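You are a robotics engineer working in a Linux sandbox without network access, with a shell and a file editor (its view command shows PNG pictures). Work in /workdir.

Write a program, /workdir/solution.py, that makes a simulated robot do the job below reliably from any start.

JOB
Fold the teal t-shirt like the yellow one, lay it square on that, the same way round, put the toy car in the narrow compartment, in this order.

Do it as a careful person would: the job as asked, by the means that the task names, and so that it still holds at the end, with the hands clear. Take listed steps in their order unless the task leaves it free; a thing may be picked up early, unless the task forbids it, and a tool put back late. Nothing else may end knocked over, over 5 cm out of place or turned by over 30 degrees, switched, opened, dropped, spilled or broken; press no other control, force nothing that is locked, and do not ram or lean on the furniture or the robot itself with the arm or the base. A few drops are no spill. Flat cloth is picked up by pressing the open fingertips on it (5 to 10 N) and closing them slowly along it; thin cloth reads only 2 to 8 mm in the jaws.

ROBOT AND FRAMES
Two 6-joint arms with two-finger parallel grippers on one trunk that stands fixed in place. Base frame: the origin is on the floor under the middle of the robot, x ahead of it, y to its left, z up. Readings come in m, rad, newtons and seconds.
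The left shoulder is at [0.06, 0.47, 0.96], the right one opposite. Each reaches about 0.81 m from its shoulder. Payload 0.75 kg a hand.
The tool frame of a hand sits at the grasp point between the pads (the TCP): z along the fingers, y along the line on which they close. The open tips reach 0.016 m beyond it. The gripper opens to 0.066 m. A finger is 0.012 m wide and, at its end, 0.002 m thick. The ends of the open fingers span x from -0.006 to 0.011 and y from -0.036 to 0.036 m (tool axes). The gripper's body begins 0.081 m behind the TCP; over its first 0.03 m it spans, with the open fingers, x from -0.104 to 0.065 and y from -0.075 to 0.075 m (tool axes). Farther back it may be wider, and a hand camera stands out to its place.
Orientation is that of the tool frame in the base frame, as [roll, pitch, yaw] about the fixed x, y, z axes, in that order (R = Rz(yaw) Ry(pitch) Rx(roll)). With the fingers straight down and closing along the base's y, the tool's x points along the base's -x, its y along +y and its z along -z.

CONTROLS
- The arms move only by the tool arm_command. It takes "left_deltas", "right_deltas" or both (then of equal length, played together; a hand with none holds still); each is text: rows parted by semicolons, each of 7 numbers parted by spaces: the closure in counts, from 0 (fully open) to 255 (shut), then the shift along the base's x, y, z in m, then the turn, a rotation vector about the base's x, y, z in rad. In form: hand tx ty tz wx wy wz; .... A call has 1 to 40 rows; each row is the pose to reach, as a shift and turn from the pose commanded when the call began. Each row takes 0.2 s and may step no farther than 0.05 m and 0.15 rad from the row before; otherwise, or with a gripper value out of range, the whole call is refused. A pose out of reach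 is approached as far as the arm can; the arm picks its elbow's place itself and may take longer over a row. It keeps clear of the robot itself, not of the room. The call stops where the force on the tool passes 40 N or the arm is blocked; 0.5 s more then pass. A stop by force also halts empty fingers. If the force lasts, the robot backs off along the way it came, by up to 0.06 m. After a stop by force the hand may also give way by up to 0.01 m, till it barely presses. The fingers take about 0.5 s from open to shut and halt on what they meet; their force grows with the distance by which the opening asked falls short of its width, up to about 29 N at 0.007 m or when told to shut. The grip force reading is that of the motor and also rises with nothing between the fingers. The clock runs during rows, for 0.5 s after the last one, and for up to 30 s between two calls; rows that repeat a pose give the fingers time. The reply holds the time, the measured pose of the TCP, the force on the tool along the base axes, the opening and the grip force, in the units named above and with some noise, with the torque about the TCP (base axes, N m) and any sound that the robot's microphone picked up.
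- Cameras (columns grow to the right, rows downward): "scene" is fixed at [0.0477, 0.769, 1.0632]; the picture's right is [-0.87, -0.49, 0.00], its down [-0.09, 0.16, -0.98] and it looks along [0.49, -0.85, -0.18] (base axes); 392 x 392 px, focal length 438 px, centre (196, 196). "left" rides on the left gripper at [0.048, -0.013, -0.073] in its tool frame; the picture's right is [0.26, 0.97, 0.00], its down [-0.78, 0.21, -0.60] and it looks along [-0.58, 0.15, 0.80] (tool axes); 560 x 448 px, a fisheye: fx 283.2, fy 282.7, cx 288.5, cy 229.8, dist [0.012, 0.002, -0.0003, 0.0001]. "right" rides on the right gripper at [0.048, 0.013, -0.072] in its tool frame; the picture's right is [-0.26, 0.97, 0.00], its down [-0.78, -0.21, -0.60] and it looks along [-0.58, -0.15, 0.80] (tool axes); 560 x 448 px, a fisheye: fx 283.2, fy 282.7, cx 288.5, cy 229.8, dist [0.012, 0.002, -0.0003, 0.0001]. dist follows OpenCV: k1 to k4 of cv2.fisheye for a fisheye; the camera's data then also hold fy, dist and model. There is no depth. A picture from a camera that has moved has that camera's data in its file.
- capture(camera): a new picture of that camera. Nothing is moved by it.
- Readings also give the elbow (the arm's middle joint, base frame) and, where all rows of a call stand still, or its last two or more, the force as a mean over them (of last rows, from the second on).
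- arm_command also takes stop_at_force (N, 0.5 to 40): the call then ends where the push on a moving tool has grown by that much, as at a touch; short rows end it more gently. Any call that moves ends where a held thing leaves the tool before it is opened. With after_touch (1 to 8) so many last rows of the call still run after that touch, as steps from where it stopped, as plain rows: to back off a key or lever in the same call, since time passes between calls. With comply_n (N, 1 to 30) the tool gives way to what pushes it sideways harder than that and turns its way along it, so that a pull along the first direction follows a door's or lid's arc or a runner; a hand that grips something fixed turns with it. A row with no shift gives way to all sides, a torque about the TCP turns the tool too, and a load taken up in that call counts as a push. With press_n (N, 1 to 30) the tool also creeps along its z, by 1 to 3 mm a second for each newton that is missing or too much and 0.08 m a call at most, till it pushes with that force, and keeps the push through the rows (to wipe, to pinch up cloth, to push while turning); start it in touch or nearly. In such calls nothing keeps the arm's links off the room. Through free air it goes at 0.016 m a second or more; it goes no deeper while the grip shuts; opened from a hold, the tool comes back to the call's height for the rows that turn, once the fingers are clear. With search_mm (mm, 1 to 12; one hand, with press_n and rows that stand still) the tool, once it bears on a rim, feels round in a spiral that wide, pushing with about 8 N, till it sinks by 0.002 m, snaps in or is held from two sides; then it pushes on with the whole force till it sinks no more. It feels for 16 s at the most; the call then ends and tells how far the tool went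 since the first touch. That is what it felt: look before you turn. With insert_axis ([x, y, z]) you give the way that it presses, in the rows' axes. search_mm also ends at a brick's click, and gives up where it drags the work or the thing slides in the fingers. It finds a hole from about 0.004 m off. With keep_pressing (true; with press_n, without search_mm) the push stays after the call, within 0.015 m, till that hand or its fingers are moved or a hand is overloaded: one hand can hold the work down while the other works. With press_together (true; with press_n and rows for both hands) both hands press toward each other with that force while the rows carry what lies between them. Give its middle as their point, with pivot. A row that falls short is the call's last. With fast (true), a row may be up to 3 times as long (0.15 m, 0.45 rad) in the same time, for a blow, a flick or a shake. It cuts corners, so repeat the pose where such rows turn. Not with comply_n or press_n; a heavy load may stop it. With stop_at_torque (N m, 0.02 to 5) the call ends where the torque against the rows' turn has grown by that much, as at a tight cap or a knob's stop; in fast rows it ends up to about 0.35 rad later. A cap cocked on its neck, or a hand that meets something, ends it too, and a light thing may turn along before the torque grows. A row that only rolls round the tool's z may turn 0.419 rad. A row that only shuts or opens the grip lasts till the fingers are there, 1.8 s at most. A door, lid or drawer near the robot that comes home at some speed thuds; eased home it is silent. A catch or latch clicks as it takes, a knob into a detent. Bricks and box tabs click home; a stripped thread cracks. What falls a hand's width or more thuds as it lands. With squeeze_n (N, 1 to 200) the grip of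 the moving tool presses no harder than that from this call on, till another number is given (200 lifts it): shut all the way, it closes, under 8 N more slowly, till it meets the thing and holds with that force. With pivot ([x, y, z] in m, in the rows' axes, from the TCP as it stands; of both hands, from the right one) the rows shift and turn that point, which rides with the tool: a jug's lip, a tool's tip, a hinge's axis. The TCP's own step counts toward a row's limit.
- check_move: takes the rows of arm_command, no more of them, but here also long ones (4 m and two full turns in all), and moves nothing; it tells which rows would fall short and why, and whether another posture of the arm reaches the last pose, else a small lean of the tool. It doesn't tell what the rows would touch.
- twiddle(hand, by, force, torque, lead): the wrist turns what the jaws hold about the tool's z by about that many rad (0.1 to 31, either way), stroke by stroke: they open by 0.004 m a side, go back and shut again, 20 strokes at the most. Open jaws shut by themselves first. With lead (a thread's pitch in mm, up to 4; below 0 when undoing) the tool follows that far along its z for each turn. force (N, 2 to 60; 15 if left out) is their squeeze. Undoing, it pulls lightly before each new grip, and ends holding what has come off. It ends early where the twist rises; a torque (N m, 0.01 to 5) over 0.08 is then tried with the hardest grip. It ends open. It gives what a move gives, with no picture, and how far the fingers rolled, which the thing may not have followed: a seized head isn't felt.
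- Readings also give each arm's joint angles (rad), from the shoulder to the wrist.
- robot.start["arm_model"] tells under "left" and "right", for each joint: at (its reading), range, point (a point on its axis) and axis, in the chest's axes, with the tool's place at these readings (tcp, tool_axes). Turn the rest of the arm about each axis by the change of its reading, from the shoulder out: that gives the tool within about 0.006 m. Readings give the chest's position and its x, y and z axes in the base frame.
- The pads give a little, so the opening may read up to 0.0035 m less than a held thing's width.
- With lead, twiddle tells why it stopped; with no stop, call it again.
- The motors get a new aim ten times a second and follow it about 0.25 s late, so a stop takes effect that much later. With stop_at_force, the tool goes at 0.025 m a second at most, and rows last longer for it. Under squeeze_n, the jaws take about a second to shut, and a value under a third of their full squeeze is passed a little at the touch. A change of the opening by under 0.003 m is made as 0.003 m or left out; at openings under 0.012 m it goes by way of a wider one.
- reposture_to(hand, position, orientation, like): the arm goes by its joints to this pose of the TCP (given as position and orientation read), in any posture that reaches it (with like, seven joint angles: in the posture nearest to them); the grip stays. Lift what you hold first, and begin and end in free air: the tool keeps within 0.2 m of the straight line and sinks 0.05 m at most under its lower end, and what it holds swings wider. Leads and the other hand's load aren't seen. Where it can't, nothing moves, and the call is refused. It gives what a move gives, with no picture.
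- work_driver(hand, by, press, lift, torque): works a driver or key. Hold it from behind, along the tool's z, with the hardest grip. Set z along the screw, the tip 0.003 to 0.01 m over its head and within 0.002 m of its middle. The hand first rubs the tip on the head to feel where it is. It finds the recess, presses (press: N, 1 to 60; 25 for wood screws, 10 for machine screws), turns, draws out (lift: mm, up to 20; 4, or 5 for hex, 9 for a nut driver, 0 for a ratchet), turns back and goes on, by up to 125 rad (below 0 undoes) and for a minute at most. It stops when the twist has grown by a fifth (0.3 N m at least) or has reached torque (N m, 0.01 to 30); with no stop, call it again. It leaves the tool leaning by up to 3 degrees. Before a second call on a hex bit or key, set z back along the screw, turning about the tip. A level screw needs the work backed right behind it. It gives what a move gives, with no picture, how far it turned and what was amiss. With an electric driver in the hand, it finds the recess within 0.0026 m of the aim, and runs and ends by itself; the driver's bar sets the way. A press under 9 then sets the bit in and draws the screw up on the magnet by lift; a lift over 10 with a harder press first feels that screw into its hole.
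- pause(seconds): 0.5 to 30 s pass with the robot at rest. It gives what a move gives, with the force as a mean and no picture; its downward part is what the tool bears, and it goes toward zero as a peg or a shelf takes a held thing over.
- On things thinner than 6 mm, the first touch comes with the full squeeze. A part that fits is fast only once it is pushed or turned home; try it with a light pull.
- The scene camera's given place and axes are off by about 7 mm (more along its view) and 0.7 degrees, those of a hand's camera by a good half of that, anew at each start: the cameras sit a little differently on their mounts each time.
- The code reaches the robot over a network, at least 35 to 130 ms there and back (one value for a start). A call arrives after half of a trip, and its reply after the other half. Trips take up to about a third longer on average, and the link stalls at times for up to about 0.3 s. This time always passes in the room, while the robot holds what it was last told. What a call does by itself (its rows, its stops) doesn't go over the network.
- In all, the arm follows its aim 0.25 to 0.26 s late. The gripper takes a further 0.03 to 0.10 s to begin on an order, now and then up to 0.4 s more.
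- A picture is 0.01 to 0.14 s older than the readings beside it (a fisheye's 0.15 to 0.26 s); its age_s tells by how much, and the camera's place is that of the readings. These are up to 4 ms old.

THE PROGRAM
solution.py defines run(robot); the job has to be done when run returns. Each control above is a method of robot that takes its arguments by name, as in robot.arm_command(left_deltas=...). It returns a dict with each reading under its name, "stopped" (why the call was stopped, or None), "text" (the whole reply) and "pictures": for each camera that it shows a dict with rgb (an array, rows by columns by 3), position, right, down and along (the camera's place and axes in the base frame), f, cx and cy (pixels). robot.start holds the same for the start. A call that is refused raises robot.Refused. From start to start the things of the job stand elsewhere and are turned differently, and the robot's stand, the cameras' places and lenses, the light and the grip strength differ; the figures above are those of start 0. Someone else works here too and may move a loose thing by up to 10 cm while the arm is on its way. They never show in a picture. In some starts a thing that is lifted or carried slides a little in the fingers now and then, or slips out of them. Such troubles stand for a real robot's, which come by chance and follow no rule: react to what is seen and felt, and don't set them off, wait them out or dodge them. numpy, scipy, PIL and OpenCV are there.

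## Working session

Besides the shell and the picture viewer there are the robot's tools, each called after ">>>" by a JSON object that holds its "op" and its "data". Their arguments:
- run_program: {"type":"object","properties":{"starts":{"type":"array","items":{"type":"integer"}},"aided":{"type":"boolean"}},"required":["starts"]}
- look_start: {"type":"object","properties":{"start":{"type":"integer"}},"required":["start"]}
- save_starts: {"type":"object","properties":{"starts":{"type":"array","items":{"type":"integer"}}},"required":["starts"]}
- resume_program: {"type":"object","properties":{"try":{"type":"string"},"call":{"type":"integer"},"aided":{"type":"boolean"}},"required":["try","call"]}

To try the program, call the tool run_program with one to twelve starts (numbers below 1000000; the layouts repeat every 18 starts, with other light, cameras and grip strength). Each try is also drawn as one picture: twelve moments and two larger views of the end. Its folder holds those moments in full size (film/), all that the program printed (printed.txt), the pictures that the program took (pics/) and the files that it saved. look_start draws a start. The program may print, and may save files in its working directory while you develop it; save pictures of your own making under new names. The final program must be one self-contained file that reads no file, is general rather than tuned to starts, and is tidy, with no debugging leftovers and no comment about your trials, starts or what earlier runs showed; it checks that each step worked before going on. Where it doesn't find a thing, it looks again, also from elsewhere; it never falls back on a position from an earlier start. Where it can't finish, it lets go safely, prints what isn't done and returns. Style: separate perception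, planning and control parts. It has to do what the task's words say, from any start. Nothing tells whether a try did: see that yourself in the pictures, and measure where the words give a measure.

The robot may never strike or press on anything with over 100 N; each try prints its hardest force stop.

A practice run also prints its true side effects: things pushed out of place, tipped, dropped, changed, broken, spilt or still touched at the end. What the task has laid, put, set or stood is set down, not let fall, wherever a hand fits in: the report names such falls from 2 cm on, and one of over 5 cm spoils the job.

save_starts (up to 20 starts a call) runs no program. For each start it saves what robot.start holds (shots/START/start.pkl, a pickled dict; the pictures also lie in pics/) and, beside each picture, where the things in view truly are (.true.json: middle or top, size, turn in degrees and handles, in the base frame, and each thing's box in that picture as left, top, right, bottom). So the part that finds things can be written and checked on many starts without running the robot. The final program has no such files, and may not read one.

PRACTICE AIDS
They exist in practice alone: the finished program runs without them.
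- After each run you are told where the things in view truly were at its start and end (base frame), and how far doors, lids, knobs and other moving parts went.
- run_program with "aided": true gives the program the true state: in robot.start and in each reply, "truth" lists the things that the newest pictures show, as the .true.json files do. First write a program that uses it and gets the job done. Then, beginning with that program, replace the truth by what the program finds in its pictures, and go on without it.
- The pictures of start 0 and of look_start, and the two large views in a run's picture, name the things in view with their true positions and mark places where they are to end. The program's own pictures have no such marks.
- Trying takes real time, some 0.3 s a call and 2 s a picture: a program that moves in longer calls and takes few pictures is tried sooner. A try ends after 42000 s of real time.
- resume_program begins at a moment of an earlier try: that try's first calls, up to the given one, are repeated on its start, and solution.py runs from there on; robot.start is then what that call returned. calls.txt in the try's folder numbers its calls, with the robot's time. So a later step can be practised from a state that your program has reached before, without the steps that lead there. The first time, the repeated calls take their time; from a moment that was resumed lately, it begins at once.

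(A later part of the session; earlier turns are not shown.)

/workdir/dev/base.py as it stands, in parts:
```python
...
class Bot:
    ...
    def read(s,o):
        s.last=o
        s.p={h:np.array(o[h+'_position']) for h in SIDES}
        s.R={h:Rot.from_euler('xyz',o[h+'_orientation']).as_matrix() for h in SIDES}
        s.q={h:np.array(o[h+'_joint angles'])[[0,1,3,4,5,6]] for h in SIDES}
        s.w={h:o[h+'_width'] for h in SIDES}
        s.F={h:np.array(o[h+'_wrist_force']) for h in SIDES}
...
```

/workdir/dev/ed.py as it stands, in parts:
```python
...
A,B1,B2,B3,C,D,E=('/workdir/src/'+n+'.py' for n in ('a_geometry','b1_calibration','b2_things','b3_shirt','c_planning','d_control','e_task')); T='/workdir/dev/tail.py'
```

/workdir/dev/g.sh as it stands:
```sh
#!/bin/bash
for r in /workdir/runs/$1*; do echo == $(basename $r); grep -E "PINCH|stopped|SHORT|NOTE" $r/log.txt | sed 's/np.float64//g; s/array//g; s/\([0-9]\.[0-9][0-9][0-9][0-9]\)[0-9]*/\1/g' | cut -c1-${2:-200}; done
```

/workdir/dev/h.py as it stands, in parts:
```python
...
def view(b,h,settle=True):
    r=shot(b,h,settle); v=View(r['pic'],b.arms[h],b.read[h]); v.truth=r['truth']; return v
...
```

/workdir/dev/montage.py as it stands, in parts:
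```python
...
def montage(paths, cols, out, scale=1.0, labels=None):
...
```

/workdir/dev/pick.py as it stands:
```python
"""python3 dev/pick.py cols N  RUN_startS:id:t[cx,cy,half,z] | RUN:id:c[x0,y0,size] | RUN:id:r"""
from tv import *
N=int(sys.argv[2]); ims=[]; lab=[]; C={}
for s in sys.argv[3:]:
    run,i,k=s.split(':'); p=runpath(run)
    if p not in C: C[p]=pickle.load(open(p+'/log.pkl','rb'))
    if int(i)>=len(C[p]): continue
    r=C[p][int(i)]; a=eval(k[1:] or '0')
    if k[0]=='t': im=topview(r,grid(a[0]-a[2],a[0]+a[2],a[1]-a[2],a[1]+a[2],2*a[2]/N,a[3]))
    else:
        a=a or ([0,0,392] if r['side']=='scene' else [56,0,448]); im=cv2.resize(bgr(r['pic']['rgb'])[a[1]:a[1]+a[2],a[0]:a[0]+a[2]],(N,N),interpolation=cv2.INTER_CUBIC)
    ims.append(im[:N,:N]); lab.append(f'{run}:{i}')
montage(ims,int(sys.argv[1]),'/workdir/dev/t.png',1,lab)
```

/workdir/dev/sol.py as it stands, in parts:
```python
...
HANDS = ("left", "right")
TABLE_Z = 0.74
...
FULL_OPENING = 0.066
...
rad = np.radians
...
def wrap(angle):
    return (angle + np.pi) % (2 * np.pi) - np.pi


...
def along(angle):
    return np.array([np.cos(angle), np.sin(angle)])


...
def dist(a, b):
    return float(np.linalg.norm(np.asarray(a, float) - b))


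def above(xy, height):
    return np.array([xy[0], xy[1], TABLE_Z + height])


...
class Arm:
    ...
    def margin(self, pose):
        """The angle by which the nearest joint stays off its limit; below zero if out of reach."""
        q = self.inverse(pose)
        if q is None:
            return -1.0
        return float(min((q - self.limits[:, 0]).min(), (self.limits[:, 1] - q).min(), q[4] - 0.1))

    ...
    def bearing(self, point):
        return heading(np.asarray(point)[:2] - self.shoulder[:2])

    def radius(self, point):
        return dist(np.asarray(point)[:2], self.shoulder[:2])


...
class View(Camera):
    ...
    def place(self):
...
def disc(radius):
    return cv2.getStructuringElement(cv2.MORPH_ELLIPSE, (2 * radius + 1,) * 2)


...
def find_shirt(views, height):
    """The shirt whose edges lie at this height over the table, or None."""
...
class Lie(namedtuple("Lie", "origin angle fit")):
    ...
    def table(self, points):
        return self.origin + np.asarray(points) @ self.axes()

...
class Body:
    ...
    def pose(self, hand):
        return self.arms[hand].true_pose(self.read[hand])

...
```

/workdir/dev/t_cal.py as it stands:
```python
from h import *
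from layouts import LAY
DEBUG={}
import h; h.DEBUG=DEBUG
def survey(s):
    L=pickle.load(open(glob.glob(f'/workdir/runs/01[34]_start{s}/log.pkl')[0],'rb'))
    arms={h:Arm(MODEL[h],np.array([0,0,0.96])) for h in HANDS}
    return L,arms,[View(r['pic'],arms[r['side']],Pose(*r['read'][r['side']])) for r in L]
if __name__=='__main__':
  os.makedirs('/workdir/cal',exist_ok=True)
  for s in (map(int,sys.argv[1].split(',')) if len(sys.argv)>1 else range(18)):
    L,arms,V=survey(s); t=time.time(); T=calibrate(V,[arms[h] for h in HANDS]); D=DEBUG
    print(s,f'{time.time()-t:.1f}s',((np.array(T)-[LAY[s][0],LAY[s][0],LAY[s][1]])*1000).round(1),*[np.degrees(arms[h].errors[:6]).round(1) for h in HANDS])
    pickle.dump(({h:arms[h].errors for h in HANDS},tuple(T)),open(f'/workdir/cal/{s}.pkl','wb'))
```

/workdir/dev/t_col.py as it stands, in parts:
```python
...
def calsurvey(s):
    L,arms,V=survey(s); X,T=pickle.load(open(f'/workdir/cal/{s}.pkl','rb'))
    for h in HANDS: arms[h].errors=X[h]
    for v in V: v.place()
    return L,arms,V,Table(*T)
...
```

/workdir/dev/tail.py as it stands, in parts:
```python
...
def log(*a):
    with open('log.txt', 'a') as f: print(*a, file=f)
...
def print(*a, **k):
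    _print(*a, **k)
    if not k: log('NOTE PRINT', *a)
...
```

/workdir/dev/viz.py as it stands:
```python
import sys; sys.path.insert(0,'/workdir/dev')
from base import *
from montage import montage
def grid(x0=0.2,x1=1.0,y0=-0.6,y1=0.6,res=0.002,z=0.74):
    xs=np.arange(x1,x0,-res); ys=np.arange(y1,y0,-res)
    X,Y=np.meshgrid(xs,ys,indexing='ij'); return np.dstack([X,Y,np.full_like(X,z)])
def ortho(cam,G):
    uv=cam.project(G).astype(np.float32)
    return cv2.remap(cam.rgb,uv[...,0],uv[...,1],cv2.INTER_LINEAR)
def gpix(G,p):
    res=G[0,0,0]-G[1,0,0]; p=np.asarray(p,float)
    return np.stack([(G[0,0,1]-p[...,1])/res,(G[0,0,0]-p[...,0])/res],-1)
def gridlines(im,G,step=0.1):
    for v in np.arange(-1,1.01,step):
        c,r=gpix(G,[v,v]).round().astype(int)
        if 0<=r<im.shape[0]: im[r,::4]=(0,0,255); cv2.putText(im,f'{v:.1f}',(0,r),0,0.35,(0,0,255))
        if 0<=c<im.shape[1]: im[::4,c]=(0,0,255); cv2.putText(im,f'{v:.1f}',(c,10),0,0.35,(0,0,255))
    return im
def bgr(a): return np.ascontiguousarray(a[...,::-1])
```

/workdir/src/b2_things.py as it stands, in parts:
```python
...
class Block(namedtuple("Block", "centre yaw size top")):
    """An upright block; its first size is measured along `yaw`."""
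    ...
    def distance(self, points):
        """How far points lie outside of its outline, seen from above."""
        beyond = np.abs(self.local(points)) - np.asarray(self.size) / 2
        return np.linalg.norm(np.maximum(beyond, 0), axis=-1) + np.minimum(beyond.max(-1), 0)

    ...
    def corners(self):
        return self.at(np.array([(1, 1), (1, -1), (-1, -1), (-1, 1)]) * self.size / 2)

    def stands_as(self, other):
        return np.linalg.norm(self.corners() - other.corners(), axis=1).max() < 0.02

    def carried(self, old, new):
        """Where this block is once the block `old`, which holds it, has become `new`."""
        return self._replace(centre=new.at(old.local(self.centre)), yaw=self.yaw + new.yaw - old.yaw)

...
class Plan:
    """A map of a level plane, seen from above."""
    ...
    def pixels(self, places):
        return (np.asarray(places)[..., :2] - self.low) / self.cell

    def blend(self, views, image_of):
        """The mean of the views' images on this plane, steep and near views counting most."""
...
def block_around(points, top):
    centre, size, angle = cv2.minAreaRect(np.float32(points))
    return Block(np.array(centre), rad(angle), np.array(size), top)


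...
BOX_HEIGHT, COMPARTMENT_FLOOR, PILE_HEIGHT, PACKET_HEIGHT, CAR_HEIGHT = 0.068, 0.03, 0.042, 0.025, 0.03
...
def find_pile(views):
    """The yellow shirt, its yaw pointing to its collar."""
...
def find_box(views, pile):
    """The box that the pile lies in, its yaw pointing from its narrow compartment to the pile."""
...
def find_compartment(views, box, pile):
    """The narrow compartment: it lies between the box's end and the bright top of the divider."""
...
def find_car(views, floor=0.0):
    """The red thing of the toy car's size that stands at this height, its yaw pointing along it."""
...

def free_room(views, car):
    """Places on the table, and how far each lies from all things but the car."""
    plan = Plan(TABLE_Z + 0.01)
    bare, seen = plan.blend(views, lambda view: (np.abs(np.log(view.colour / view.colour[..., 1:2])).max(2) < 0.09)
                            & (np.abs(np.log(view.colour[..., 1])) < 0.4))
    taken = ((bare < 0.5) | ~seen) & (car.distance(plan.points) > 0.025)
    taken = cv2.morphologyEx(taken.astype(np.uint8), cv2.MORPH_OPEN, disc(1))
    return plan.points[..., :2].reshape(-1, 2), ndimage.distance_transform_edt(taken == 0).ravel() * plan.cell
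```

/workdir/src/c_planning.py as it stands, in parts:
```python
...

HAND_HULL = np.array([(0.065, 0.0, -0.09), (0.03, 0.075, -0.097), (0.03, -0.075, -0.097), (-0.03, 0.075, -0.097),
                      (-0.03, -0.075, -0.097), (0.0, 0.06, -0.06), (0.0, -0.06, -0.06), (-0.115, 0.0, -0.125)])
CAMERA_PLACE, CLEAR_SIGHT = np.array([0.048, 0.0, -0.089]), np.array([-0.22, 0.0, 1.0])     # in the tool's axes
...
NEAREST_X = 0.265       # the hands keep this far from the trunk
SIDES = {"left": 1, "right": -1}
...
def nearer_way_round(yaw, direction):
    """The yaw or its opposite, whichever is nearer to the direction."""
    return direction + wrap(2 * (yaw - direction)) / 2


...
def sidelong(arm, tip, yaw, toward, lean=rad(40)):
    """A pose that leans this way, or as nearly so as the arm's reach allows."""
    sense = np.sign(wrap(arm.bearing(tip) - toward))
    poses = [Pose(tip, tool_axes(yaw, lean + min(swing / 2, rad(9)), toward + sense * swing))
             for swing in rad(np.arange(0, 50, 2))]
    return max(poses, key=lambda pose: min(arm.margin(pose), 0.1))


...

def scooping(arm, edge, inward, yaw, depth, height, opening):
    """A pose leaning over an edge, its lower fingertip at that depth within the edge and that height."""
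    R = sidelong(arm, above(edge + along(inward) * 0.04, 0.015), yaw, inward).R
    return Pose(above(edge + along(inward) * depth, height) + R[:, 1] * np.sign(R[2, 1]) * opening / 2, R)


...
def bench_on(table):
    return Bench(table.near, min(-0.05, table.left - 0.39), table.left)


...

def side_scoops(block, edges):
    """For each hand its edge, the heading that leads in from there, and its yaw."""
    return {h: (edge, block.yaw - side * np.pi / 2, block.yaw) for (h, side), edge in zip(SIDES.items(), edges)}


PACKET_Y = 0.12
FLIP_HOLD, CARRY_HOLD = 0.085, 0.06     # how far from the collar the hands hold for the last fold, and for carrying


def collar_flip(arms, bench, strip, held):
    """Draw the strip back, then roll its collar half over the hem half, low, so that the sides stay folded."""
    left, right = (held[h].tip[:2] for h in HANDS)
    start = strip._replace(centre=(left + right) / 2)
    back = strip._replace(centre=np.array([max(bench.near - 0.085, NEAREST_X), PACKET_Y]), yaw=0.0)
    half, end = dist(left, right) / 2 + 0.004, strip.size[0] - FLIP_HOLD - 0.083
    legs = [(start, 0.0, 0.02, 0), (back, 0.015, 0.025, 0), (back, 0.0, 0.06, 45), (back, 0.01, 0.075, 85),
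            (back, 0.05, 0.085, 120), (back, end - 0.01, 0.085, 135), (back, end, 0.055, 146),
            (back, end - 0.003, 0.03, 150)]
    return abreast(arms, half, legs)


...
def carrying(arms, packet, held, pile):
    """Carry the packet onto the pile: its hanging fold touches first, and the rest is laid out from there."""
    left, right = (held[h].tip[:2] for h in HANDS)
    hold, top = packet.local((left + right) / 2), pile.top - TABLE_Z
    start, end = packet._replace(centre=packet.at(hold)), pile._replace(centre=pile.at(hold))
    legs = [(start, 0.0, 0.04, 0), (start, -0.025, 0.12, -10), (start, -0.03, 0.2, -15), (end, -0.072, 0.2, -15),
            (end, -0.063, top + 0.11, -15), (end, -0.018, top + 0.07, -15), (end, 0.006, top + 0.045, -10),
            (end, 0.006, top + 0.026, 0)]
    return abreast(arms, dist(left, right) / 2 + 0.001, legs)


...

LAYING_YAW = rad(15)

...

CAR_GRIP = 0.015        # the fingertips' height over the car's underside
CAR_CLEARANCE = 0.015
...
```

```bash
cd /workdir; python3 dev/pick.py 3 520 048_start0:26:t[0.42,0.13,0.22,0.745] 048_start0:30:t[0.56,0.13,0.22,0.745] 048_start0:36:t[0.466,0.129,0.14,0.76] 048_start0:38:t[0.466,0.129,0.14,0.76] 048_start0:40:t[0.466,0.129,0.14,0.76] 048_start0:50:t[0.435,-0.24,0.16,0.8]; grep -c shot runs/048_start0/log.txt; grep -n "def collar_flip" -A14 runs/048_start0/solution.py;  sed -n '/SCOOP/,/STEP lay/p' runs/048_start0/log.txt | head -22 | cut -c1-170
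```

```text
69
999:def collar_flip(arms, bench, strip, edges):
1000-    """Draw the strip back, then roll its collar half over the hem half, low, so that the sides stay folded."""
1001-    start = strip._replace(centre=np.mean(edges, 0))
1002-    back = strip._replace(centre=np.array([max(bench.near - 0.085, NEAREST_X), PACKET_Y]), yaw=0.0)
1003-    half, end = dist(*edges) / 2 - 0.013, strip.size[0] - FLIP_HOLD - 0.083
1004-    legs = [(start, 0.0, 0.02, 0), (back, 0.015, 0.025, 0), (back, 0.0, 0.06, 45), (back, 0.01, 0.075, 85),
1005-            (back, 0.05, 0.085, 120), (back, end - 0.01, 0.085, 135), (back, end, 0.055, 146),
1006-            (back, end - 0.003, 0.03, 150)]
1007-    return abreast(arms, half, legs)
1008-
1009-
1010-def abreast(arms, half, legs):
1011-    """Ways for hands that hold both sides; a leg gives a block, how far ahead in it, the height and the roll."""
1012-    return {h: [sidelong(arms[h], above(block.at((ahead, side * half)), height), block.yaw + side * rad(roll),
1013-                         block.yaw - side * np.pi / 2) for block, ahead, height, roll in legs]
NOTE SCOOP {'left': (0.0044, [0.459, 0.204, 0.745]), 'right': (0.0087, [0.442, 0.108, 0.75])}
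  #122 t=221.4 (1079s) move left tip=[0.278  0.1788 0.7623] e=[-2.  -0.6 -2.7] eR=[ 0.2 -0.1 -0.3] w=0.0042 m=0.47 F=[7.6, -6.0, -10.3]
  #122 t=221.4 (1079s) move right tip=[0.2781 0.0588 0.7598] e=[-1.9 -1.7 -5.2] eR=[-0.5  0.6 -0.1] w=0.003 m=0.16 F=[6.6, 12.7, -8.8]
  shot 32 scene [[0.561, 0.164, 0.761], [0.562, 0.109, 0.752], [0.29, 0.182, 0.766], [0.292, 0.071, 0.775]] [0.213, 0.132, 0.732] 0.782
  #124 t=224.6 (1125s) move left tip=[0.2744 0.1801 0.8115] e=[-0.6  0.6 -3.5] eR=[ 0.5  0.1 -0.2] w=0.004 m=0.44 F=[-2.0, -0.5, -7.7]
  #124 t=224.6 (1125s) move right tip=[0.2749 0.0602 0.809 ] e=[-0.1 -0.4 -6. ] eR=[-0.5  0.1 -0. ] w=0.003 m=0.25 F=[-2.0, 0.9, -7.3]
  shot 33 scene [[0.511, 0.171, 0.762], [0.516, 0.115, 0.753], [0.281, 0.17, 0.8], [0.344, 0.112, 0.762]] [0.218, 0.133, 0.817] 0.851
  #126 t=227.6 (1166s) move left tip=[0.4765 0.1802 0.8224] e=[-0.6  0.8 -2.6] eR=[0.3 0.2 0.1] w=0.004 m=0.47 F=[-13.5, 3.9, 2.5]
  #126 t=227.6 (1166s) move right tip=[0.4756 0.0584 0.8185] e=[-1.5 -2.1 -6.5] eR=[-0.7  0.3 -0. ] w=0.003 m=0.23 F=[-15.5, -14.8, 1.8]
  shot 34 scene [[0.511, 0.172, 0.762], [0.517, 0.115, 0.753], [0.476, 0.14, 0.76], [0.447, 0.128, 0.745]] [0.476, 0.114, 0.853] 0.861
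  #128 t=229.1 (1193s) move left tip=[0.4841 0.179  0.768 ] e=[-0.  -0.5 -2. ] eR=[0.4 0.2 0. ] w=0.004 m=0.51 F=[3.4, -1.1, 3.7]
  #128 t=229.1 (1193s) move right tip=[0.4828 0.0591 0.7642] e=[-1.3 -1.5 -5.8] eR=[-0.5  0.5  0. ] w=0.003 m=0.11 F=[4.0, 2.6, 5.0]
  shot 35 scene [[0.508, 0.168, 0.753], [0.512, 0.115, 0.751], [0.48, 0.143, 0.75], [0.448, 0.128, 0.745]] [0.542, 0.131, 0.742] 0.792
  #130 t=230.5 (1212s) _logged_set left tip=[0.4826 0.1792 0.7658] e=[-1.5 -0.2 -4.2] eR=[0.3 0.6 0.4] w=0.0405 m=0.51 F=[6.0, -1.1, 2.4]
  #130 t=230.5 (1212s) _logged_set right tip=[0.4809 0.0585 0.7599] e=[ -3.2  -2.  -10.1] eR=[-0.6  1.2 -0.3] w=0.0403 m=0.11 F=[4.5, 3.2, 1.8]
  #131 t=233.1 (1229s) move left tip=[0.484  0.2135 0.9029] e=[-0.2  1.9 -5.4] eR=[0.6 0.5 0.2] w=0.0405 m=0.54 F=[-3.0, -0.9, -7.5]
  #131 t=233.1 (1229s) move right tip=[0.4834 0.0262 0.8994] e=[ 0.4 -1.6 -8.4] eR=[-0.7  0.5 -0. ] w=0.0403 m=-0.00 F=[-0.6, 1.0, -8.2]
NOTE STEP lay_on_pile after call 131 t=233.1 real=1229
NOTE SCOOP {'left': (0.0084, [0.502, 0.194, 0.747]), 'right': (0.0063, [0.5, 0.064, 0.754])}
  #169 t=294.3 (1419s) move left tip=[0.4711 0.1935 0.9356] e=[-4.2 -8.1 -4.4] eR=[-0.1  1.1  0.1] w=0.0078 m=0.46 F=[-1.6, -5.9, -8.4]
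  #169 t=294.3 (1419s) move right tip=[0.4676 0.064  0.9345] e=[-7.6  7.8 -5.5] eR=[-0.   0.8 -0.1] w=0.0061 m=0.11 F=[0.6, 7.3, -7.5]
  shot 45 scene [[0.478, 0.172, 0.922], [0.478, 0.107, 0.921], [0.442, 0.136, 0.92], [0.436, 0.126, 0.897]] [0.517, 0.134, 0.912] 0.961
```

View /workdir/dev/t.png

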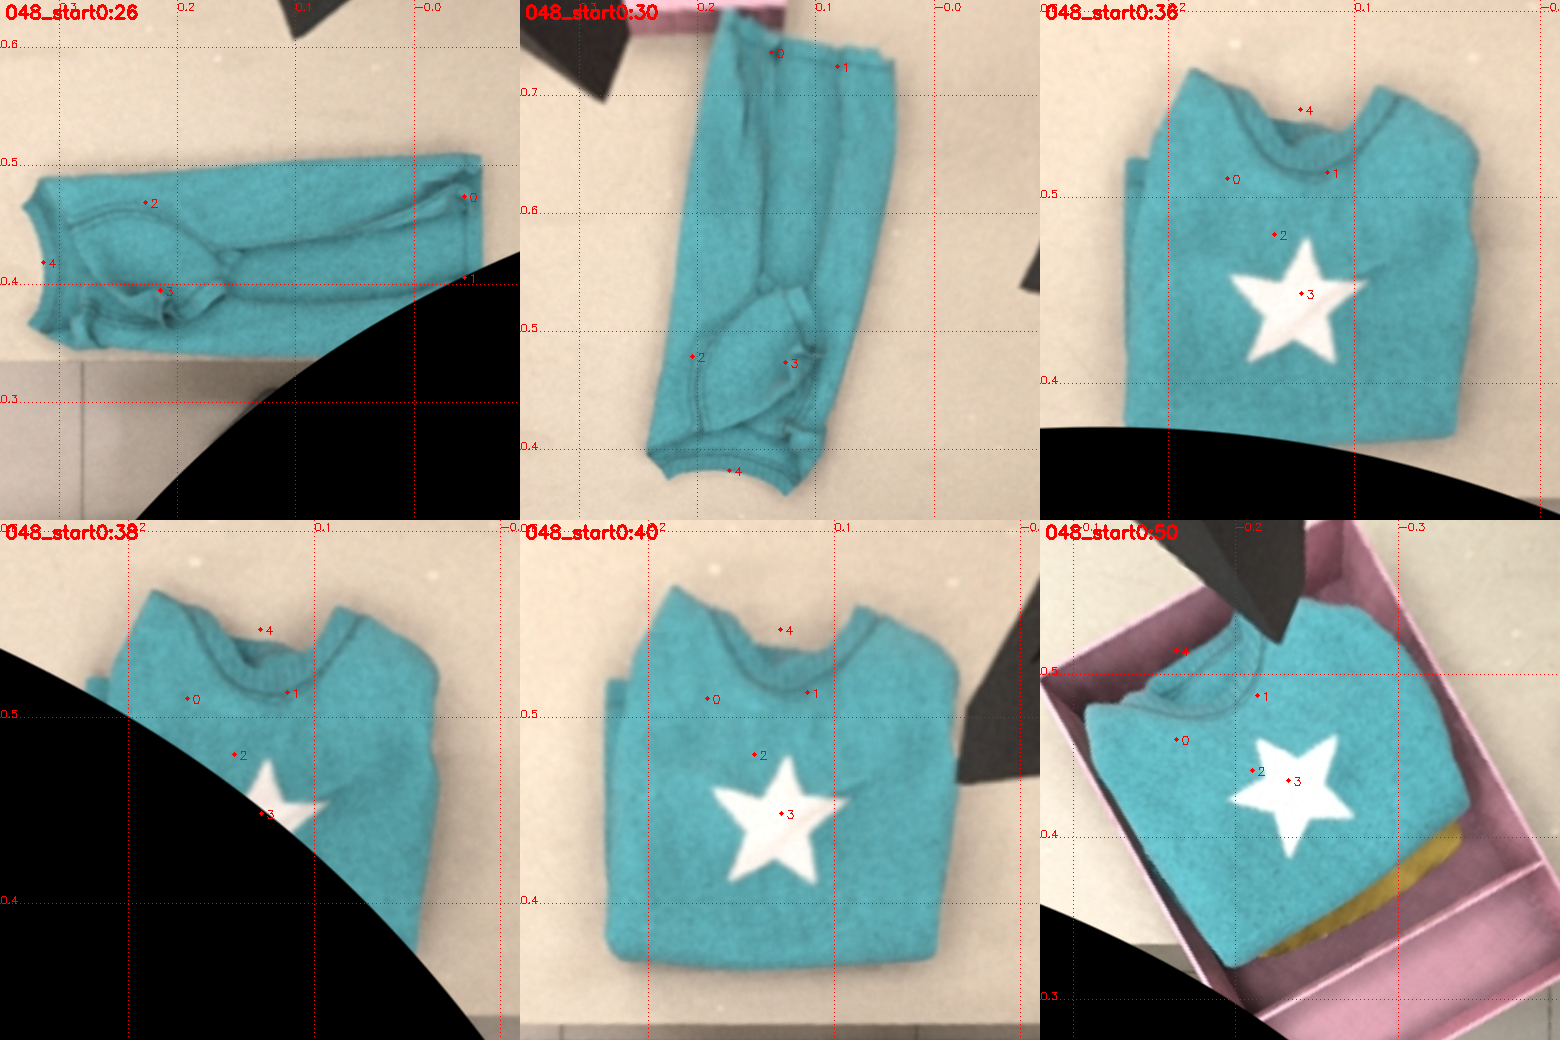

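```bash
cd /workdir/dev; python3 - <<'E'
from t_col import *
L,arms,V,T=calsurvey(16); A=arms['right']
box=Block(np.array([0.396,-0.229]),rad(15),np.array([0.312,0.216]),0.808)
for name,box,edge,yaw,z in (('049',box,(0.502,0.0225),rad(4),0.03),('048',Block(np.array([0.411,-0.257]),rad(28),np.array([0.312,0.216]),0.808),(0.505,0.038),0,0.0)):
    P=scooping(A,np.array(edge),yaw+np.pi/2,yaw,-0.018,z,0.064)
    print(name,P.tip,P.R.round(2),np.degrees(np.arccos(-P.R[2,2])))
    pts=np.r_[HAND_HULL,[(0.065,-0.075,-0.097),(0.065,-0.075,-0.127),(0.03,-0.075,-0.127),(-0.104,-0.075,-0.097),(0,-0.075,-0.097),(0,-0.075,-0.127)]]
    W=P.tip+pts@P.R.T
    for p,w in zip(pts,W): print(p,w.round(3),box.distance(w).round(3))
E
sed -n '/find_compartment c=. 0.304/,/SCOOP/p' ../runs/048_start0/log.txt | cut -c1-170;  python3 pick.py 3 520 048_start0:32:r 048_start0:33:r 048_start0:45:r 048_start0:46:r 048_start0:47:r 048_start0:48:r
```

```text
049 [0.4997 0.027  0.7925] [[-0.99 -0.11  0.1 ]
 [-0.01  0.7   0.71]
 [-0.15  0.7  -0.69]] 46.0
[ 0.065  0.    -0.09 ] [ 0.426 -0.038  0.845] 0.069
[ 0.03   0.075 -0.097] [0.452 0.01  0.908] 0.109
[ 0.03  -0.075 -0.097] [ 0.469 -0.095  0.803] 0.003
[-0.03   0.075 -0.097] [0.511 0.011 0.917] 0.095
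[-0.03  -0.075 -0.097] [ 0.528 -0.095  0.812] 0.006
[ 0.    0.06 -0.06] [0.487 0.026 0.876] 0.115
[ 0.   -0.06 -0.06] [ 0.5   -0.058  0.792] 0.03
[-0.115  0.    -0.125] [ 0.601 -0.061  0.897] 0.085
[ 0.065 -0.075 -0.097] [ 0.434 -0.095  0.797] 0.011
[ 0.065 -0.075 -0.127] [ 0.431 -0.117  0.818] -0.008
[ 0.03  -0.075 -0.127] [ 0.466 -0.116  0.823] -0.017
[-0.104 -0.075 -0.097] [ 0.601 -0.094  0.823] 0.077
[ 0.    -0.075 -0.097] [ 0.498 -0.095  0.807] -0.005
[ 0.    -0.075 -0.127] [ 0.495 -0.116  0.828] -0.025
048 [0.5022 0.0422 0.7629] [[-0.97 -0.09  0.2 ]
 [ 0.09  0.69  0.71]
 [-0.2   0.71 -0.67]] 48.0
[ 0.065  0.    -0.09 ] [ 0.42  -0.016  0.81 ] 0.1
[ 0.03   0.075 -0.097] [0.447 0.028 0.875] 0.127
[ 0.03  -0.075 -0.097] [ 0.46  -0.077  0.768] 0.029
[-0.03   0.075 -0.097] [0.505 0.022 0.887] 0.111
[-0.03  -0.075 -0.097] [ 0.518 -0.082  0.78 ] 0.021
[ 0.    0.06 -0.06] [0.485 0.041 0.846] 0.13
[ 0.   -0.06 -0.06] [ 0.495 -0.042  0.76 ] 0.046
[-0.115  0.    -0.125] [ 0.589 -0.057  0.87 ] 0.095
[ 0.065 -0.075 -0.097] [ 0.426 -0.073  0.761] 0.047
[ 0.065 -0.075 -0.127] [ 0.419 -0.095  0.781] 0.031
[ 0.03  -0.075 -0.127] [ 0.454 -0.098  0.788] 0.012
[-0.104 -0.075 -0.097] [ 0.59  -0.088  0.795] 0.082
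[ 0.    -0.075 -0.097] [ 0.489 -0.079  0.774] 0.012
[ 0.    -0.075 -0.127] [ 0.483 -0.101  0.794] -0.004
NOTE find_compartment c=[ 0.304 -0.315] yaw=28 size=[0.06  0.207]
  #165 t=286.1 (1307s) scoop left tip=[0.5041 0.2158 0.7885] e=[-1.2  0.3 -2.1] eR=[0.3 0.1 0.1] w=0.0659 m=0.54 F=[4.0, -0.1, 4.5]
  #165 t=286.1 (1307s) scoop right tip=[0.4998 0.0414 0.7891] e=[-2.6  0.6 -3.8] eR=[-0.2  0.2  0.2] w=0.0657 m=0.29 F=[-11.4, -9.9, 6.8]
  #166 t=287.3 (1312s) move left tip=[0.505  0.2128 0.7612] e=[-0.3  1.3  5.7] eR=[-0.1  0.4  0.3] w=0.0654 m=0.46 F=[-24.0, 11.9, 20.1]
  #166 t=287.3 (1312s) move right tip=[0.5019 0.0484 0.7679] e=[-0.6  3.6 10. ] eR=[ 0.9  0.  -0.1] w=0.0652 m=0.20 F=[-14.6, -17.1, 17.4]
  #167 t=289.1 (1325s) move left tip=[0.5062 0.1793 0.762 ] e=[ 0.9  3.8 -2.2] eR=[0.3 0.1 0.5] w=0.0659 m=0.45 F=[-11.7, 7.2, 4.6]
  #167 t=289.1 (1325s) move right tip=[0.504  0.077  0.7681] e=[ 1.5 -3.8 -2.8] eR=[-0.3  0.  -0.3] w=0.0657 m=0.14 F=[-14.8, -16.4, 9.2]
  #168 t=291.1 (1355s) _logged_scoop left tip=[0.5022 0.1941 0.7474] e=[-3.  -6.  -0.4] eR=[-0.4  0.9  0.2] w=0.0084 m=0.42 F=[1.9, -6.4, 0.1]
  #168 t=291.1 (1355s) _logged_scoop right tip=[0.4996 0.0639 0.7536] e=[-5.6  5.3  1.3] eR=[0.2 0.2 0.2] w=0.0063 m=0.14 F=[13.0, 16.2, -3.7]
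NOTE SCOOP {'left': (0.0084, [0.502, 0.194, 0.747]), 'right': (0.0063, [0.5, 0.064, 0.754])}
```

View /workdir/dev/t.png

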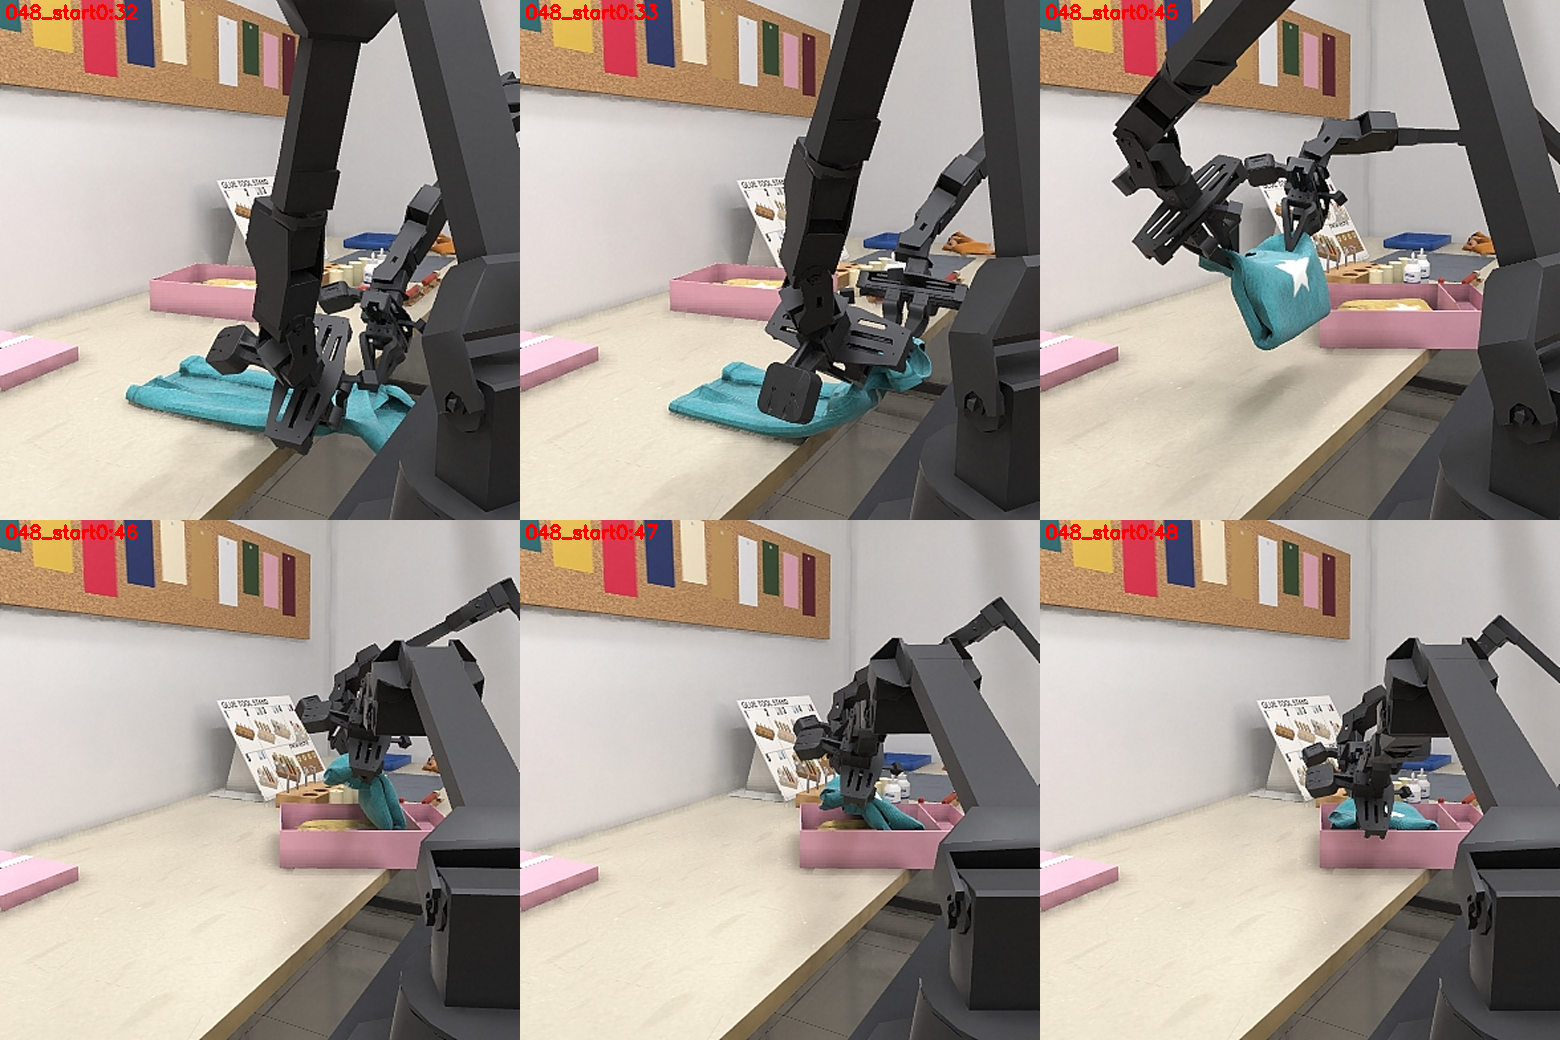

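```bash
cd /workdir/dev; cat > t_o.py <<'E'
from t_col import *
ims=[]
def odd(view):
    shade=np.log(view.colour)
    smooth=cv2.GaussianBlur(shade,(0,0),1.0)
    rough=(cv2.dilate(smooth,disc(3))-cv2.erode(smooth,disc(3))).max(2)
    return (np.abs(shade-shade[...,1:2]).max(2)>0.1)|(np.abs(shade[...,1])>0.45)|(rough>0.12)
for s in map(int,sys.argv[1].split(',')):
    L,arms,V,T=calsurvey(s); t0=time.time()
    plan=Plan(0.75,(0.2,-0.7),(0.95,0.65),0.004)
    im=np.dstack([plan.blend(V,lambda v:v.colour[...,k])[0] for k in (2,1,0)]); im=np.clip(im*170,0,255).astype(np.uint8)
    share,seen=plan.blend(V,odd); m=np.dstack([share*255,share*255,np.where(share>0.55,255,share*255)]).astype(np.uint8)
    ims+= [np.rot90(i[::-1],1).copy() for i in (im,m)]
montage(ims,4,'/workdir/dev/t.png',1,[s for s in sys.argv[1].split(',') for _ in 'ab'])
E
python3 t_o.py 0,2,5,6,10,11,13,16,17,3,8,12
```

```text
(no output)
```

View /workdir/dev/t.png

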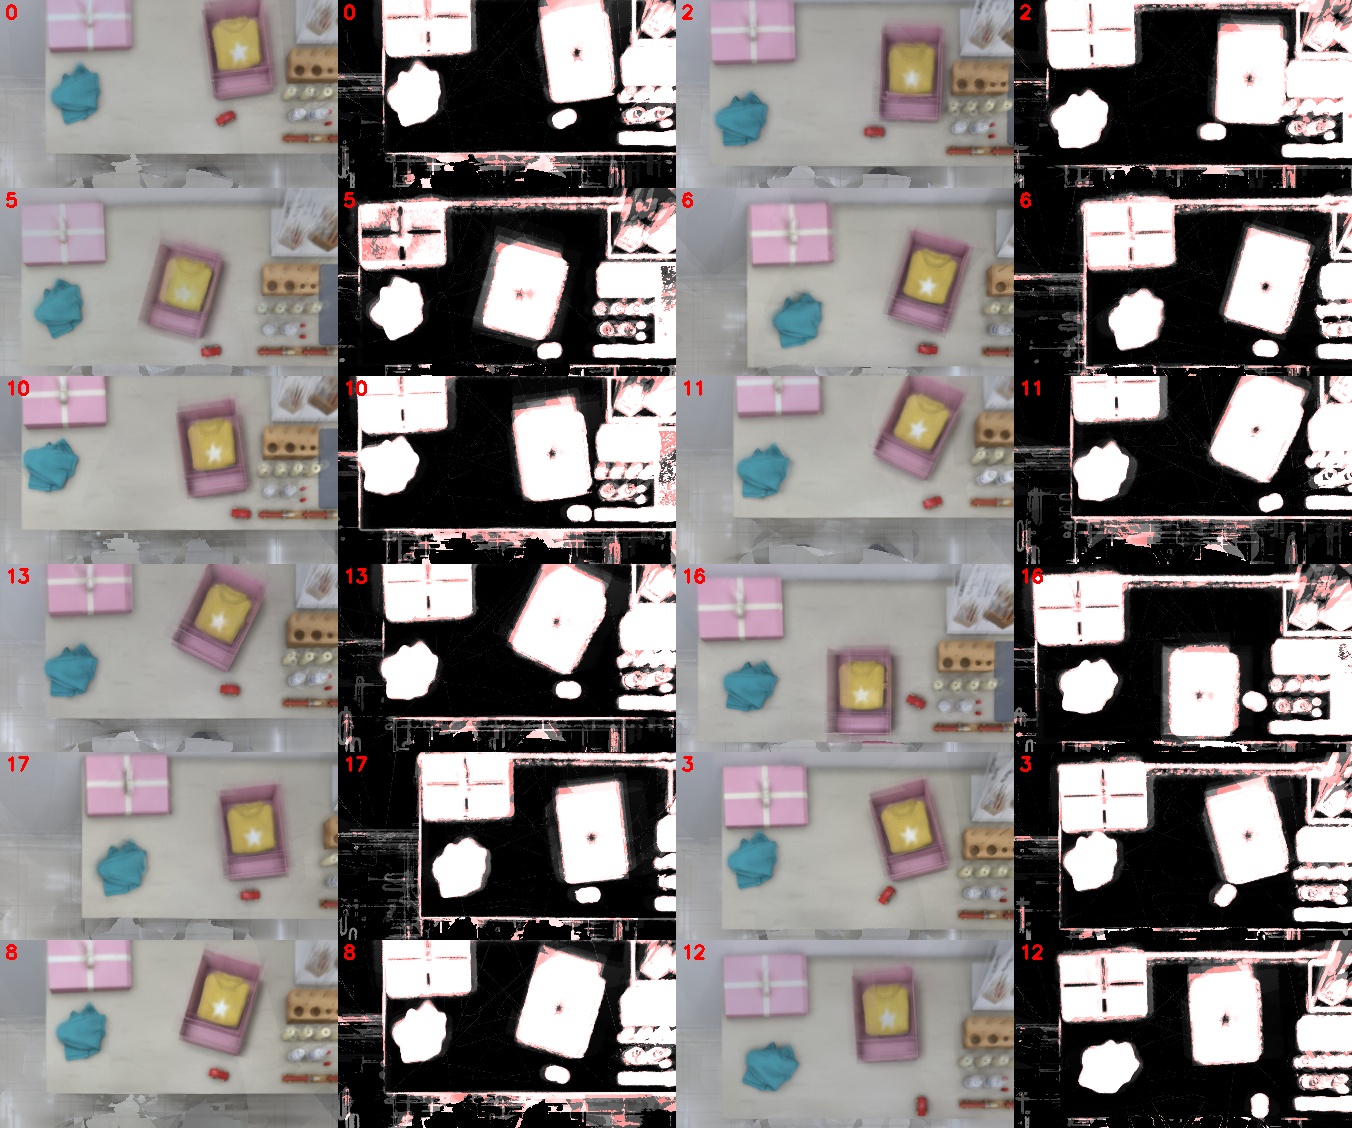

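```bash
cd /workdir/dev; cat ed.py build.sh; cp -r ../src /tmp/src_049; cat > /tmp/e1.py <<'E'
from ed import *
import re
# ---- perception: the room on the table
s=open(B2).read()
i=s.index('def free_room')
s=s[:i]+'''def not_bare(view):
    """Where the picture shows something other than the plain table top."""
    shade = np.log(view.colour)
    contrast = cv2.morphologyEx(cv2.GaussianBlur(shade, (0, 0), 1.0), cv2.MORPH_GRADIENT, disc(3)).max(2)
    return ((np.abs(shade - shade[..., 1:2]).max(2) > 0.1) | (np.abs(shade[..., 1]) > 0.45)
            | (contrast > max(0.12, 2 * np.median(contrast))))


class Room:
    """A map of how far places on the table lie from all things but those of the job."""

    def __init__(self, views, table, things):
        self.plan = Plan(TABLE_Z + 0.01, (table.near + 0.02, -0.7), (table.far - 0.02, table.left - 0.02))
        share, seen = self.plan.blend(views, not_bare)
        apart = np.min([thing.distance(self.plan.points) for thing in things], 0) > 0.022
        taken = cv2.morphologyEx((((share > 0.7) | ~seen) & apart).astype(np.uint8), cv2.MORPH_OPEN, disc(2))
        self.clearance = ndimage.distance_transform_edt(cv2.morphologyEx(taken, cv2.MORPH_CLOSE, disc(8)) == 0)

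    def at(self, places):
        cells = self.plan.pixels(places).T[::-1]
        return ndimage.map_coordinates(self.clearance, cells, order=1, mode="nearest") * self.plan.cell
'''
s=s.replace('''    def stands_as(self, other):
        return np.linalg.norm(self.corners() - other.corners(), axis=1).max() < 0.02
''','''    def outline(self):
        return np.linspace(self.corners(), np.roll(self.corners(), 1, 0), 24).reshape(-1, 2)

    def offset(self, other):
        """How far its corners lie from those of another block, at most."""
        return np.linalg.norm(self.corners() - other.corners(), axis=1).max()
''')
open(B2,'w').write(s)

s=open(C).read()
s=s.replace('''def scooping(arm, edge, inward, yaw, depth, height, opening):
    """A pose leaning over an edge, its lower fingertip at that depth within the edge and that height."""
    R = sidelong(arm, above(edge + along(inward) * 0.04, 0.015), yaw, inward).R
''','''def scooping(arm, edge, inward, yaw, depth, height, opening):
    """A pose leaning over an edge, its lower fingertip at that depth within the edge and that height."""
    R = sidelong(arm, above(edge + along(inward) * 0.04, 0.015), yaw, nearer_way_round(yaw + np.pi / 2, inward)).R
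''')
s=s.replace('''def side_scoops(block, edges):
    """For each hand its edge, the heading that leads in from there, and its yaw."""
    return {h: (edge, block.yaw - side * np.pi / 2, block.yaw) for (h, side), edge in zip(SIDES.items(), edges)}


PACKET_Y = 0.12
FLIP_HOLD, CARRY_HOLD = 0.085, 0.06     # how far from the collar the hands hold for the last fold, and for carrying
''','''PACKET_Y = 0.125
FLIP_HOLD, CARRY_HOLD = 0.085, 0.06     # how far from the collar the hands hold for the last fold, and for carrying
SQUARELY = {"left": 0.0, "right": 0.0}
ASLANT = {"left": rad(10), "right": rad(-30)}       # yaws that keep the hands' bodies away from the box


def side_scoops(block, edges, slants):
    """For each hand its edge, the heading that leads in from there, and its yaw."""
    return {h: (edge, block.yaw - side * np.pi / 2, block.yaw + slants[h])
            for (h, side), edge in zip(SIDES.items(), edges)}
''')
s=s.replace('''dist(left, right) / 2 + 0.004, strip.size[0]''','''dist(left, right) / 2 + 0.011, strip.size[0]''')
s=s.replace('''    return abreast(arms, half, legs)


def abreast(arms, half, legs):''','''    return abreast(arms, half, legs, SQUARELY)


def abreast(arms, half, legs, slants):''')
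s=s.replace('''    return {h: [sidelong(arms[h], above(block.at((ahead, side * half)), height), block.yaw + side * rad(roll),
                         block.yaw - side * np.pi / 2) for block, ahead, height, roll in legs]
            for h, side in SIDES.items()}
''','''    return {h: [sidelong(arms[h], above(block.at((ahead, side * half)), height),
                         block.yaw + slants[h] + side * rad(roll), block.yaw + slants[h] - side * np.pi / 2)
                for block, ahead, height, roll in legs] for h, side in SIDES.items()}
''')
s=s.replace("dist(left, right) / 2 + 0.001, legs)","dist(left, right) / 2 + 0.002, legs, ASLANT)")
i=s.index('LAYING_YAW = '); j=s.index('CAR_GRIP = ')
s=s[:i]+'''def scooping_hull(arm, scoop):
    """The points of a scooping hand that come lower than the box's rim."""
    poses = [scooping(arm, *scoop, depth, 0.0, FULL_OPENING) for depth in (-0.016, 0.02)]
    points = np.concatenate([pose.tip + HAND_HULL @ pose.R.T for pose in poses])
    return points[points[:, 2] < TABLE_Z + BOX_HEIGHT + 0.005]


def box_for_laying(arms, bench, room, box, pile, scoops):
    """Where the box must stand for both hands to reach the pile, with room to take up the packet."""
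    hand = scooping_hull(arms["right"], scoops["right"])

    def worth(place):
        left_side, end_wall = pile.carried(box, place).at((0.045, 0.07)), place.at((-box.size[0] / 2, 0))
        return min(0.735 - arms["left"].radius(left_side), place.distance(hand).min() - 0.005,
                   room.at(place.outline()).min() + 0.005, end_wall[0] - NEAREST_X + 0.025,
                   place.centre[0] - bench.near - 0.045)

    return max((box._replace(centre=np.array([x, y]), yaw=yaw) for yaw in rad([0, 5, 10, 15, 20])
                for x in np.arange(0.39, 0.47, 0.005) for y in np.arange(-0.26, -0.18, 0.005)), key=worth)


def box_off_the_bench(bench, box):
    """Where the box leaves the bench free: where it stands, if it does so there."""
    outline = box.outline()
    if outline[outline[:, 0] < bench.near + 0.36, 1].max(initial=-1.0) < bench.right - 0.07:
        return box
    return box._replace(centre=np.array([max(box.centre[0], bench.near + 0.3), bench.right - 0.08 - box.size[1] / 2]),
                        yaw=0.0)


def passing(*stops):
    """The blocks that the box fills on its way from stop to stop."""
    return [a._replace(centre=a.centre + share * (b.centre - a.centre), yaw=a.yaw + share * wrap(b.yaw - a.yaw))
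            for a, b in zip(stops, stops[1:]) for share in np.linspace(0, 1, 6)]


def folding_space(bench):
    return Block(np.array([bench.near + 0.25, (bench.left + bench.right - 0.04) / 2]), 0.0,
                 np.array([0.6, bench.left - bench.right + 0.04]), TABLE_Z)


def scooping_space(arms, packet, scoops):
    """The packet, and the space that the hands need beside it."""
    return [packet] + [block_around(np.r_[scooping_hull(arms[h], scoops[h])[:, :2], [scoops[h][0]]], TABLE_Z)
                       for h in HANDS]


def parking_place(arms, bench, room, needed, car):
    """A roomy place for the car to wait at, off the blocks that are needed, and best near it."""
    places = room.plan.points[..., :2].reshape(-1, 2)
    clearance = np.min([block.distance(places) for block in needed]
                       + [room.at(places), places[:, 0] - bench.near, bench.left - places[:, 1] - 0.02], 0)
    radii = np.array([np.linalg.norm(places - arms[h].shoulder[:2], axis=1) for h in HANDS])
    reached = ((0.22 < radii) & (radii < 0.53)).any(0)
    return places[np.argmax(np.minimum(clearance, 0.06) - 0.02 * np.linalg.norm(places - car.centre, axis=1) + reached)]


'''+s[j:]
s=s.replace('''HAND_HULL = np.array([(0.065, 0.0, -0.09), (0.03, 0.075, -0.097), (0.03, -0.075, -0.097), (-0.03, 0.075, -0.097),
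                      (-0.03, -0.075, -0.097), (0.0, 0.06, -0.06), (0.0, -0.06, -0.06), (-0.115, 0.0, -0.125)])''',
'''HAND_HULL = np.array([(0.065, 0.0, -0.09), (0.0, 0.06, -0.06), (0.0, -0.06, -0.06), (-0.115, 0.0, -0.125),
                      *itertools.product((-0.022, 0.022), (-0.075, 0.075), (-0.097, -0.115))])''')
open(C,'w').write(s)
E
python3 /tmp/e1.py; ./build.sh none; cat > t_plan.py <<'E'
from t_col import *
from viz import bgr
ims=[]
for s in (map(int,sys.argv[1].split(',')) if len(sys.argv)>1 else range(18)):
    L,arms,V,T=calsurvey(s); t0=time.time()
    bench=bench_on(T); pile=find_pile(V); car=find_car(V); box=find_box(V,pile); comp=find_compartment(V,box,pile); shirt=find_shirt(V,0.004)
    t1=time.time(); room=Room(V,T,[box,car,shirt.block(0.0)]); off=box_off_the_bench(bench,box)
    needA=[folding_space(bench)]+passing(box,off)
    def free(c,need): return min(b.distance(c.corners()).min() for b in need)
    parkA=car if free(car,needA)>0.015 else car._replace(centre=parking_place(arms,bench,room,needA,car))
    packet=Block(np.array([max(bench.near-0.085,NEAREST_X)+0.2,PACKET_Y+0.005]),0.0,np.array([0.195,0.185]),0.77); sc=side_scoops(packet,packet.at([(0.035,0.092),(0.035,-0.092)]),ASLANT)
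    lay=box_for_laying(arms,bench,room,off,pile.carried(box,off),sc); P=pile.carried(box,lay)
    needB=scooping_space(arms,packet,sc)+passing(off,lay,box)
    park=parking_place(arms,bench,room,needB,parkA); t2=time.time()
    held={h:scooping(arms[h],*sc[h],0.022,0.008,0) for h in HANDS}; W=carrying(arms,packet,held,P)
    print(s,f'{t2-t1:.1f}s near {bench.near:.3f} A',round(free(car,needA),3),parkA is not car and parkA.centre.round(3),'off',off is not box,'lay',lay.centre.round(3),np.degrees(lay.yaw).round(),'hand',lay.distance(scooping_hull(arms['right'],sc['right'])).min().round(3),'room',room.at(lay.outline()).min().round(3),min(room.at(b.outline()).min() for b in passing(off,lay,box)[1:-1]).round(3),
      'rL',round(arms['left'].radius(W['left'][-1].tip),3),'m',[round(min(arms[h].margin(p) for p in W[h]+[held[h]]),2) for h in HANDS],'lean',[np.degrees(np.arccos(-p.R[2,2])).round() for p in (held['right'],W['left'][-1])],'B',round(free(parkA,needB),3),park.round(3),round(min(b.distance(park) for b in needB),3),room.at(park[None]).round(3))
    plan=Plan(0.75,cell=0.004); im=np.dstack([plan.blend(V,lambda v:v.colour[...,k])[0] for k in (2,1,0)]); im=np.clip(im*170,0,255).astype(np.uint8).copy()
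    im[room.at(plan.points[...,:2].reshape(-1,2)).reshape(im.shape[:2])<0.002,0]//=3
    px=lambda p:np.int32(np.round(plan.pixels(p)))
    hand=min(HANDS,key=lambda h:arms[h].radius(park))
    for b,col in [(box,(255,0,0)),(off,(255,255,0)),(lay,(0,0,255)),(parkA,(0,255,0)),(car._replace(centre=park,yaw=arms[hand].bearing(park)),(0,0,255))]+[(b,(0,0,0)) for b in needB[:3]]: cv2.polylines(im,[px(b.corners())],True,col,1)
    ims.append(np.rot90(im[::-1][:, :],1).copy()[40:230, 30:340])
montage(ims,5 if len(ims)>6 else 3,'/workdir/dev/t.png',1,list(range(len(ims))))
E
python3 t_plan.py | sed 's/np.float64//g'
```

```text
def sub(f,a,b,n=1):
    s=open(f).read(); assert s.count(a)>=1,(f,a); open(f,'w').write(s.replace(a,b) if n==0 else s.replace(a,b,n))
def between(f,a,b,new):
    s=open(f).read(); i=s.index(a); j=s.index(b,i) if b else len(s); open(f,'w').write(s[:i]+new+s[j:])
A,B1,B2,B3,C,D,E=('/workdir/src/'+n+'.py' for n in ('a_geometry','b1_calibration','b2_things','b3_shirt','c_planning','d_control','e_task')); T='/workdir/dev/tail.py'
#!/bin/bash
# build.sh            -> the clean program;  build.sh dev ['python lines'] -> with the harness
cd /workdir
python3 - "$@" <<'PY'
import glob,sys
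s="\n\n".join(open(f).read() for f in sorted(glob.glob('/workdir/src/*.py')))
open('/workdir/dev/sol.py','w').write(s)
if len(sys.argv)>1: s+=open('/workdir/dev/tail.py').read()+"\n"+"\n".join(sys.argv[2:])+"\n"
compile(s,'solution','exec')
if len(sys.argv)<2 or sys.argv[1]!='none': open('/workdir/solution.py','w').write(s)
PYTraceback (most recent call last):
  File "/tmp/e1.py", line 1, in <module>
    from ed import *
ModuleNotFoundError: No module named 'ed'
Traceback (most recent call last):
  File "/workdir/dev/t_plan.py", line 7, in <module>
    t1=time.time(); room=Room(V,T,[box,car,shirt.block(0.0)]); off=box_off_the_bench(bench,box)
                         ^^^^
NameError: name 'Room' is not defined
```

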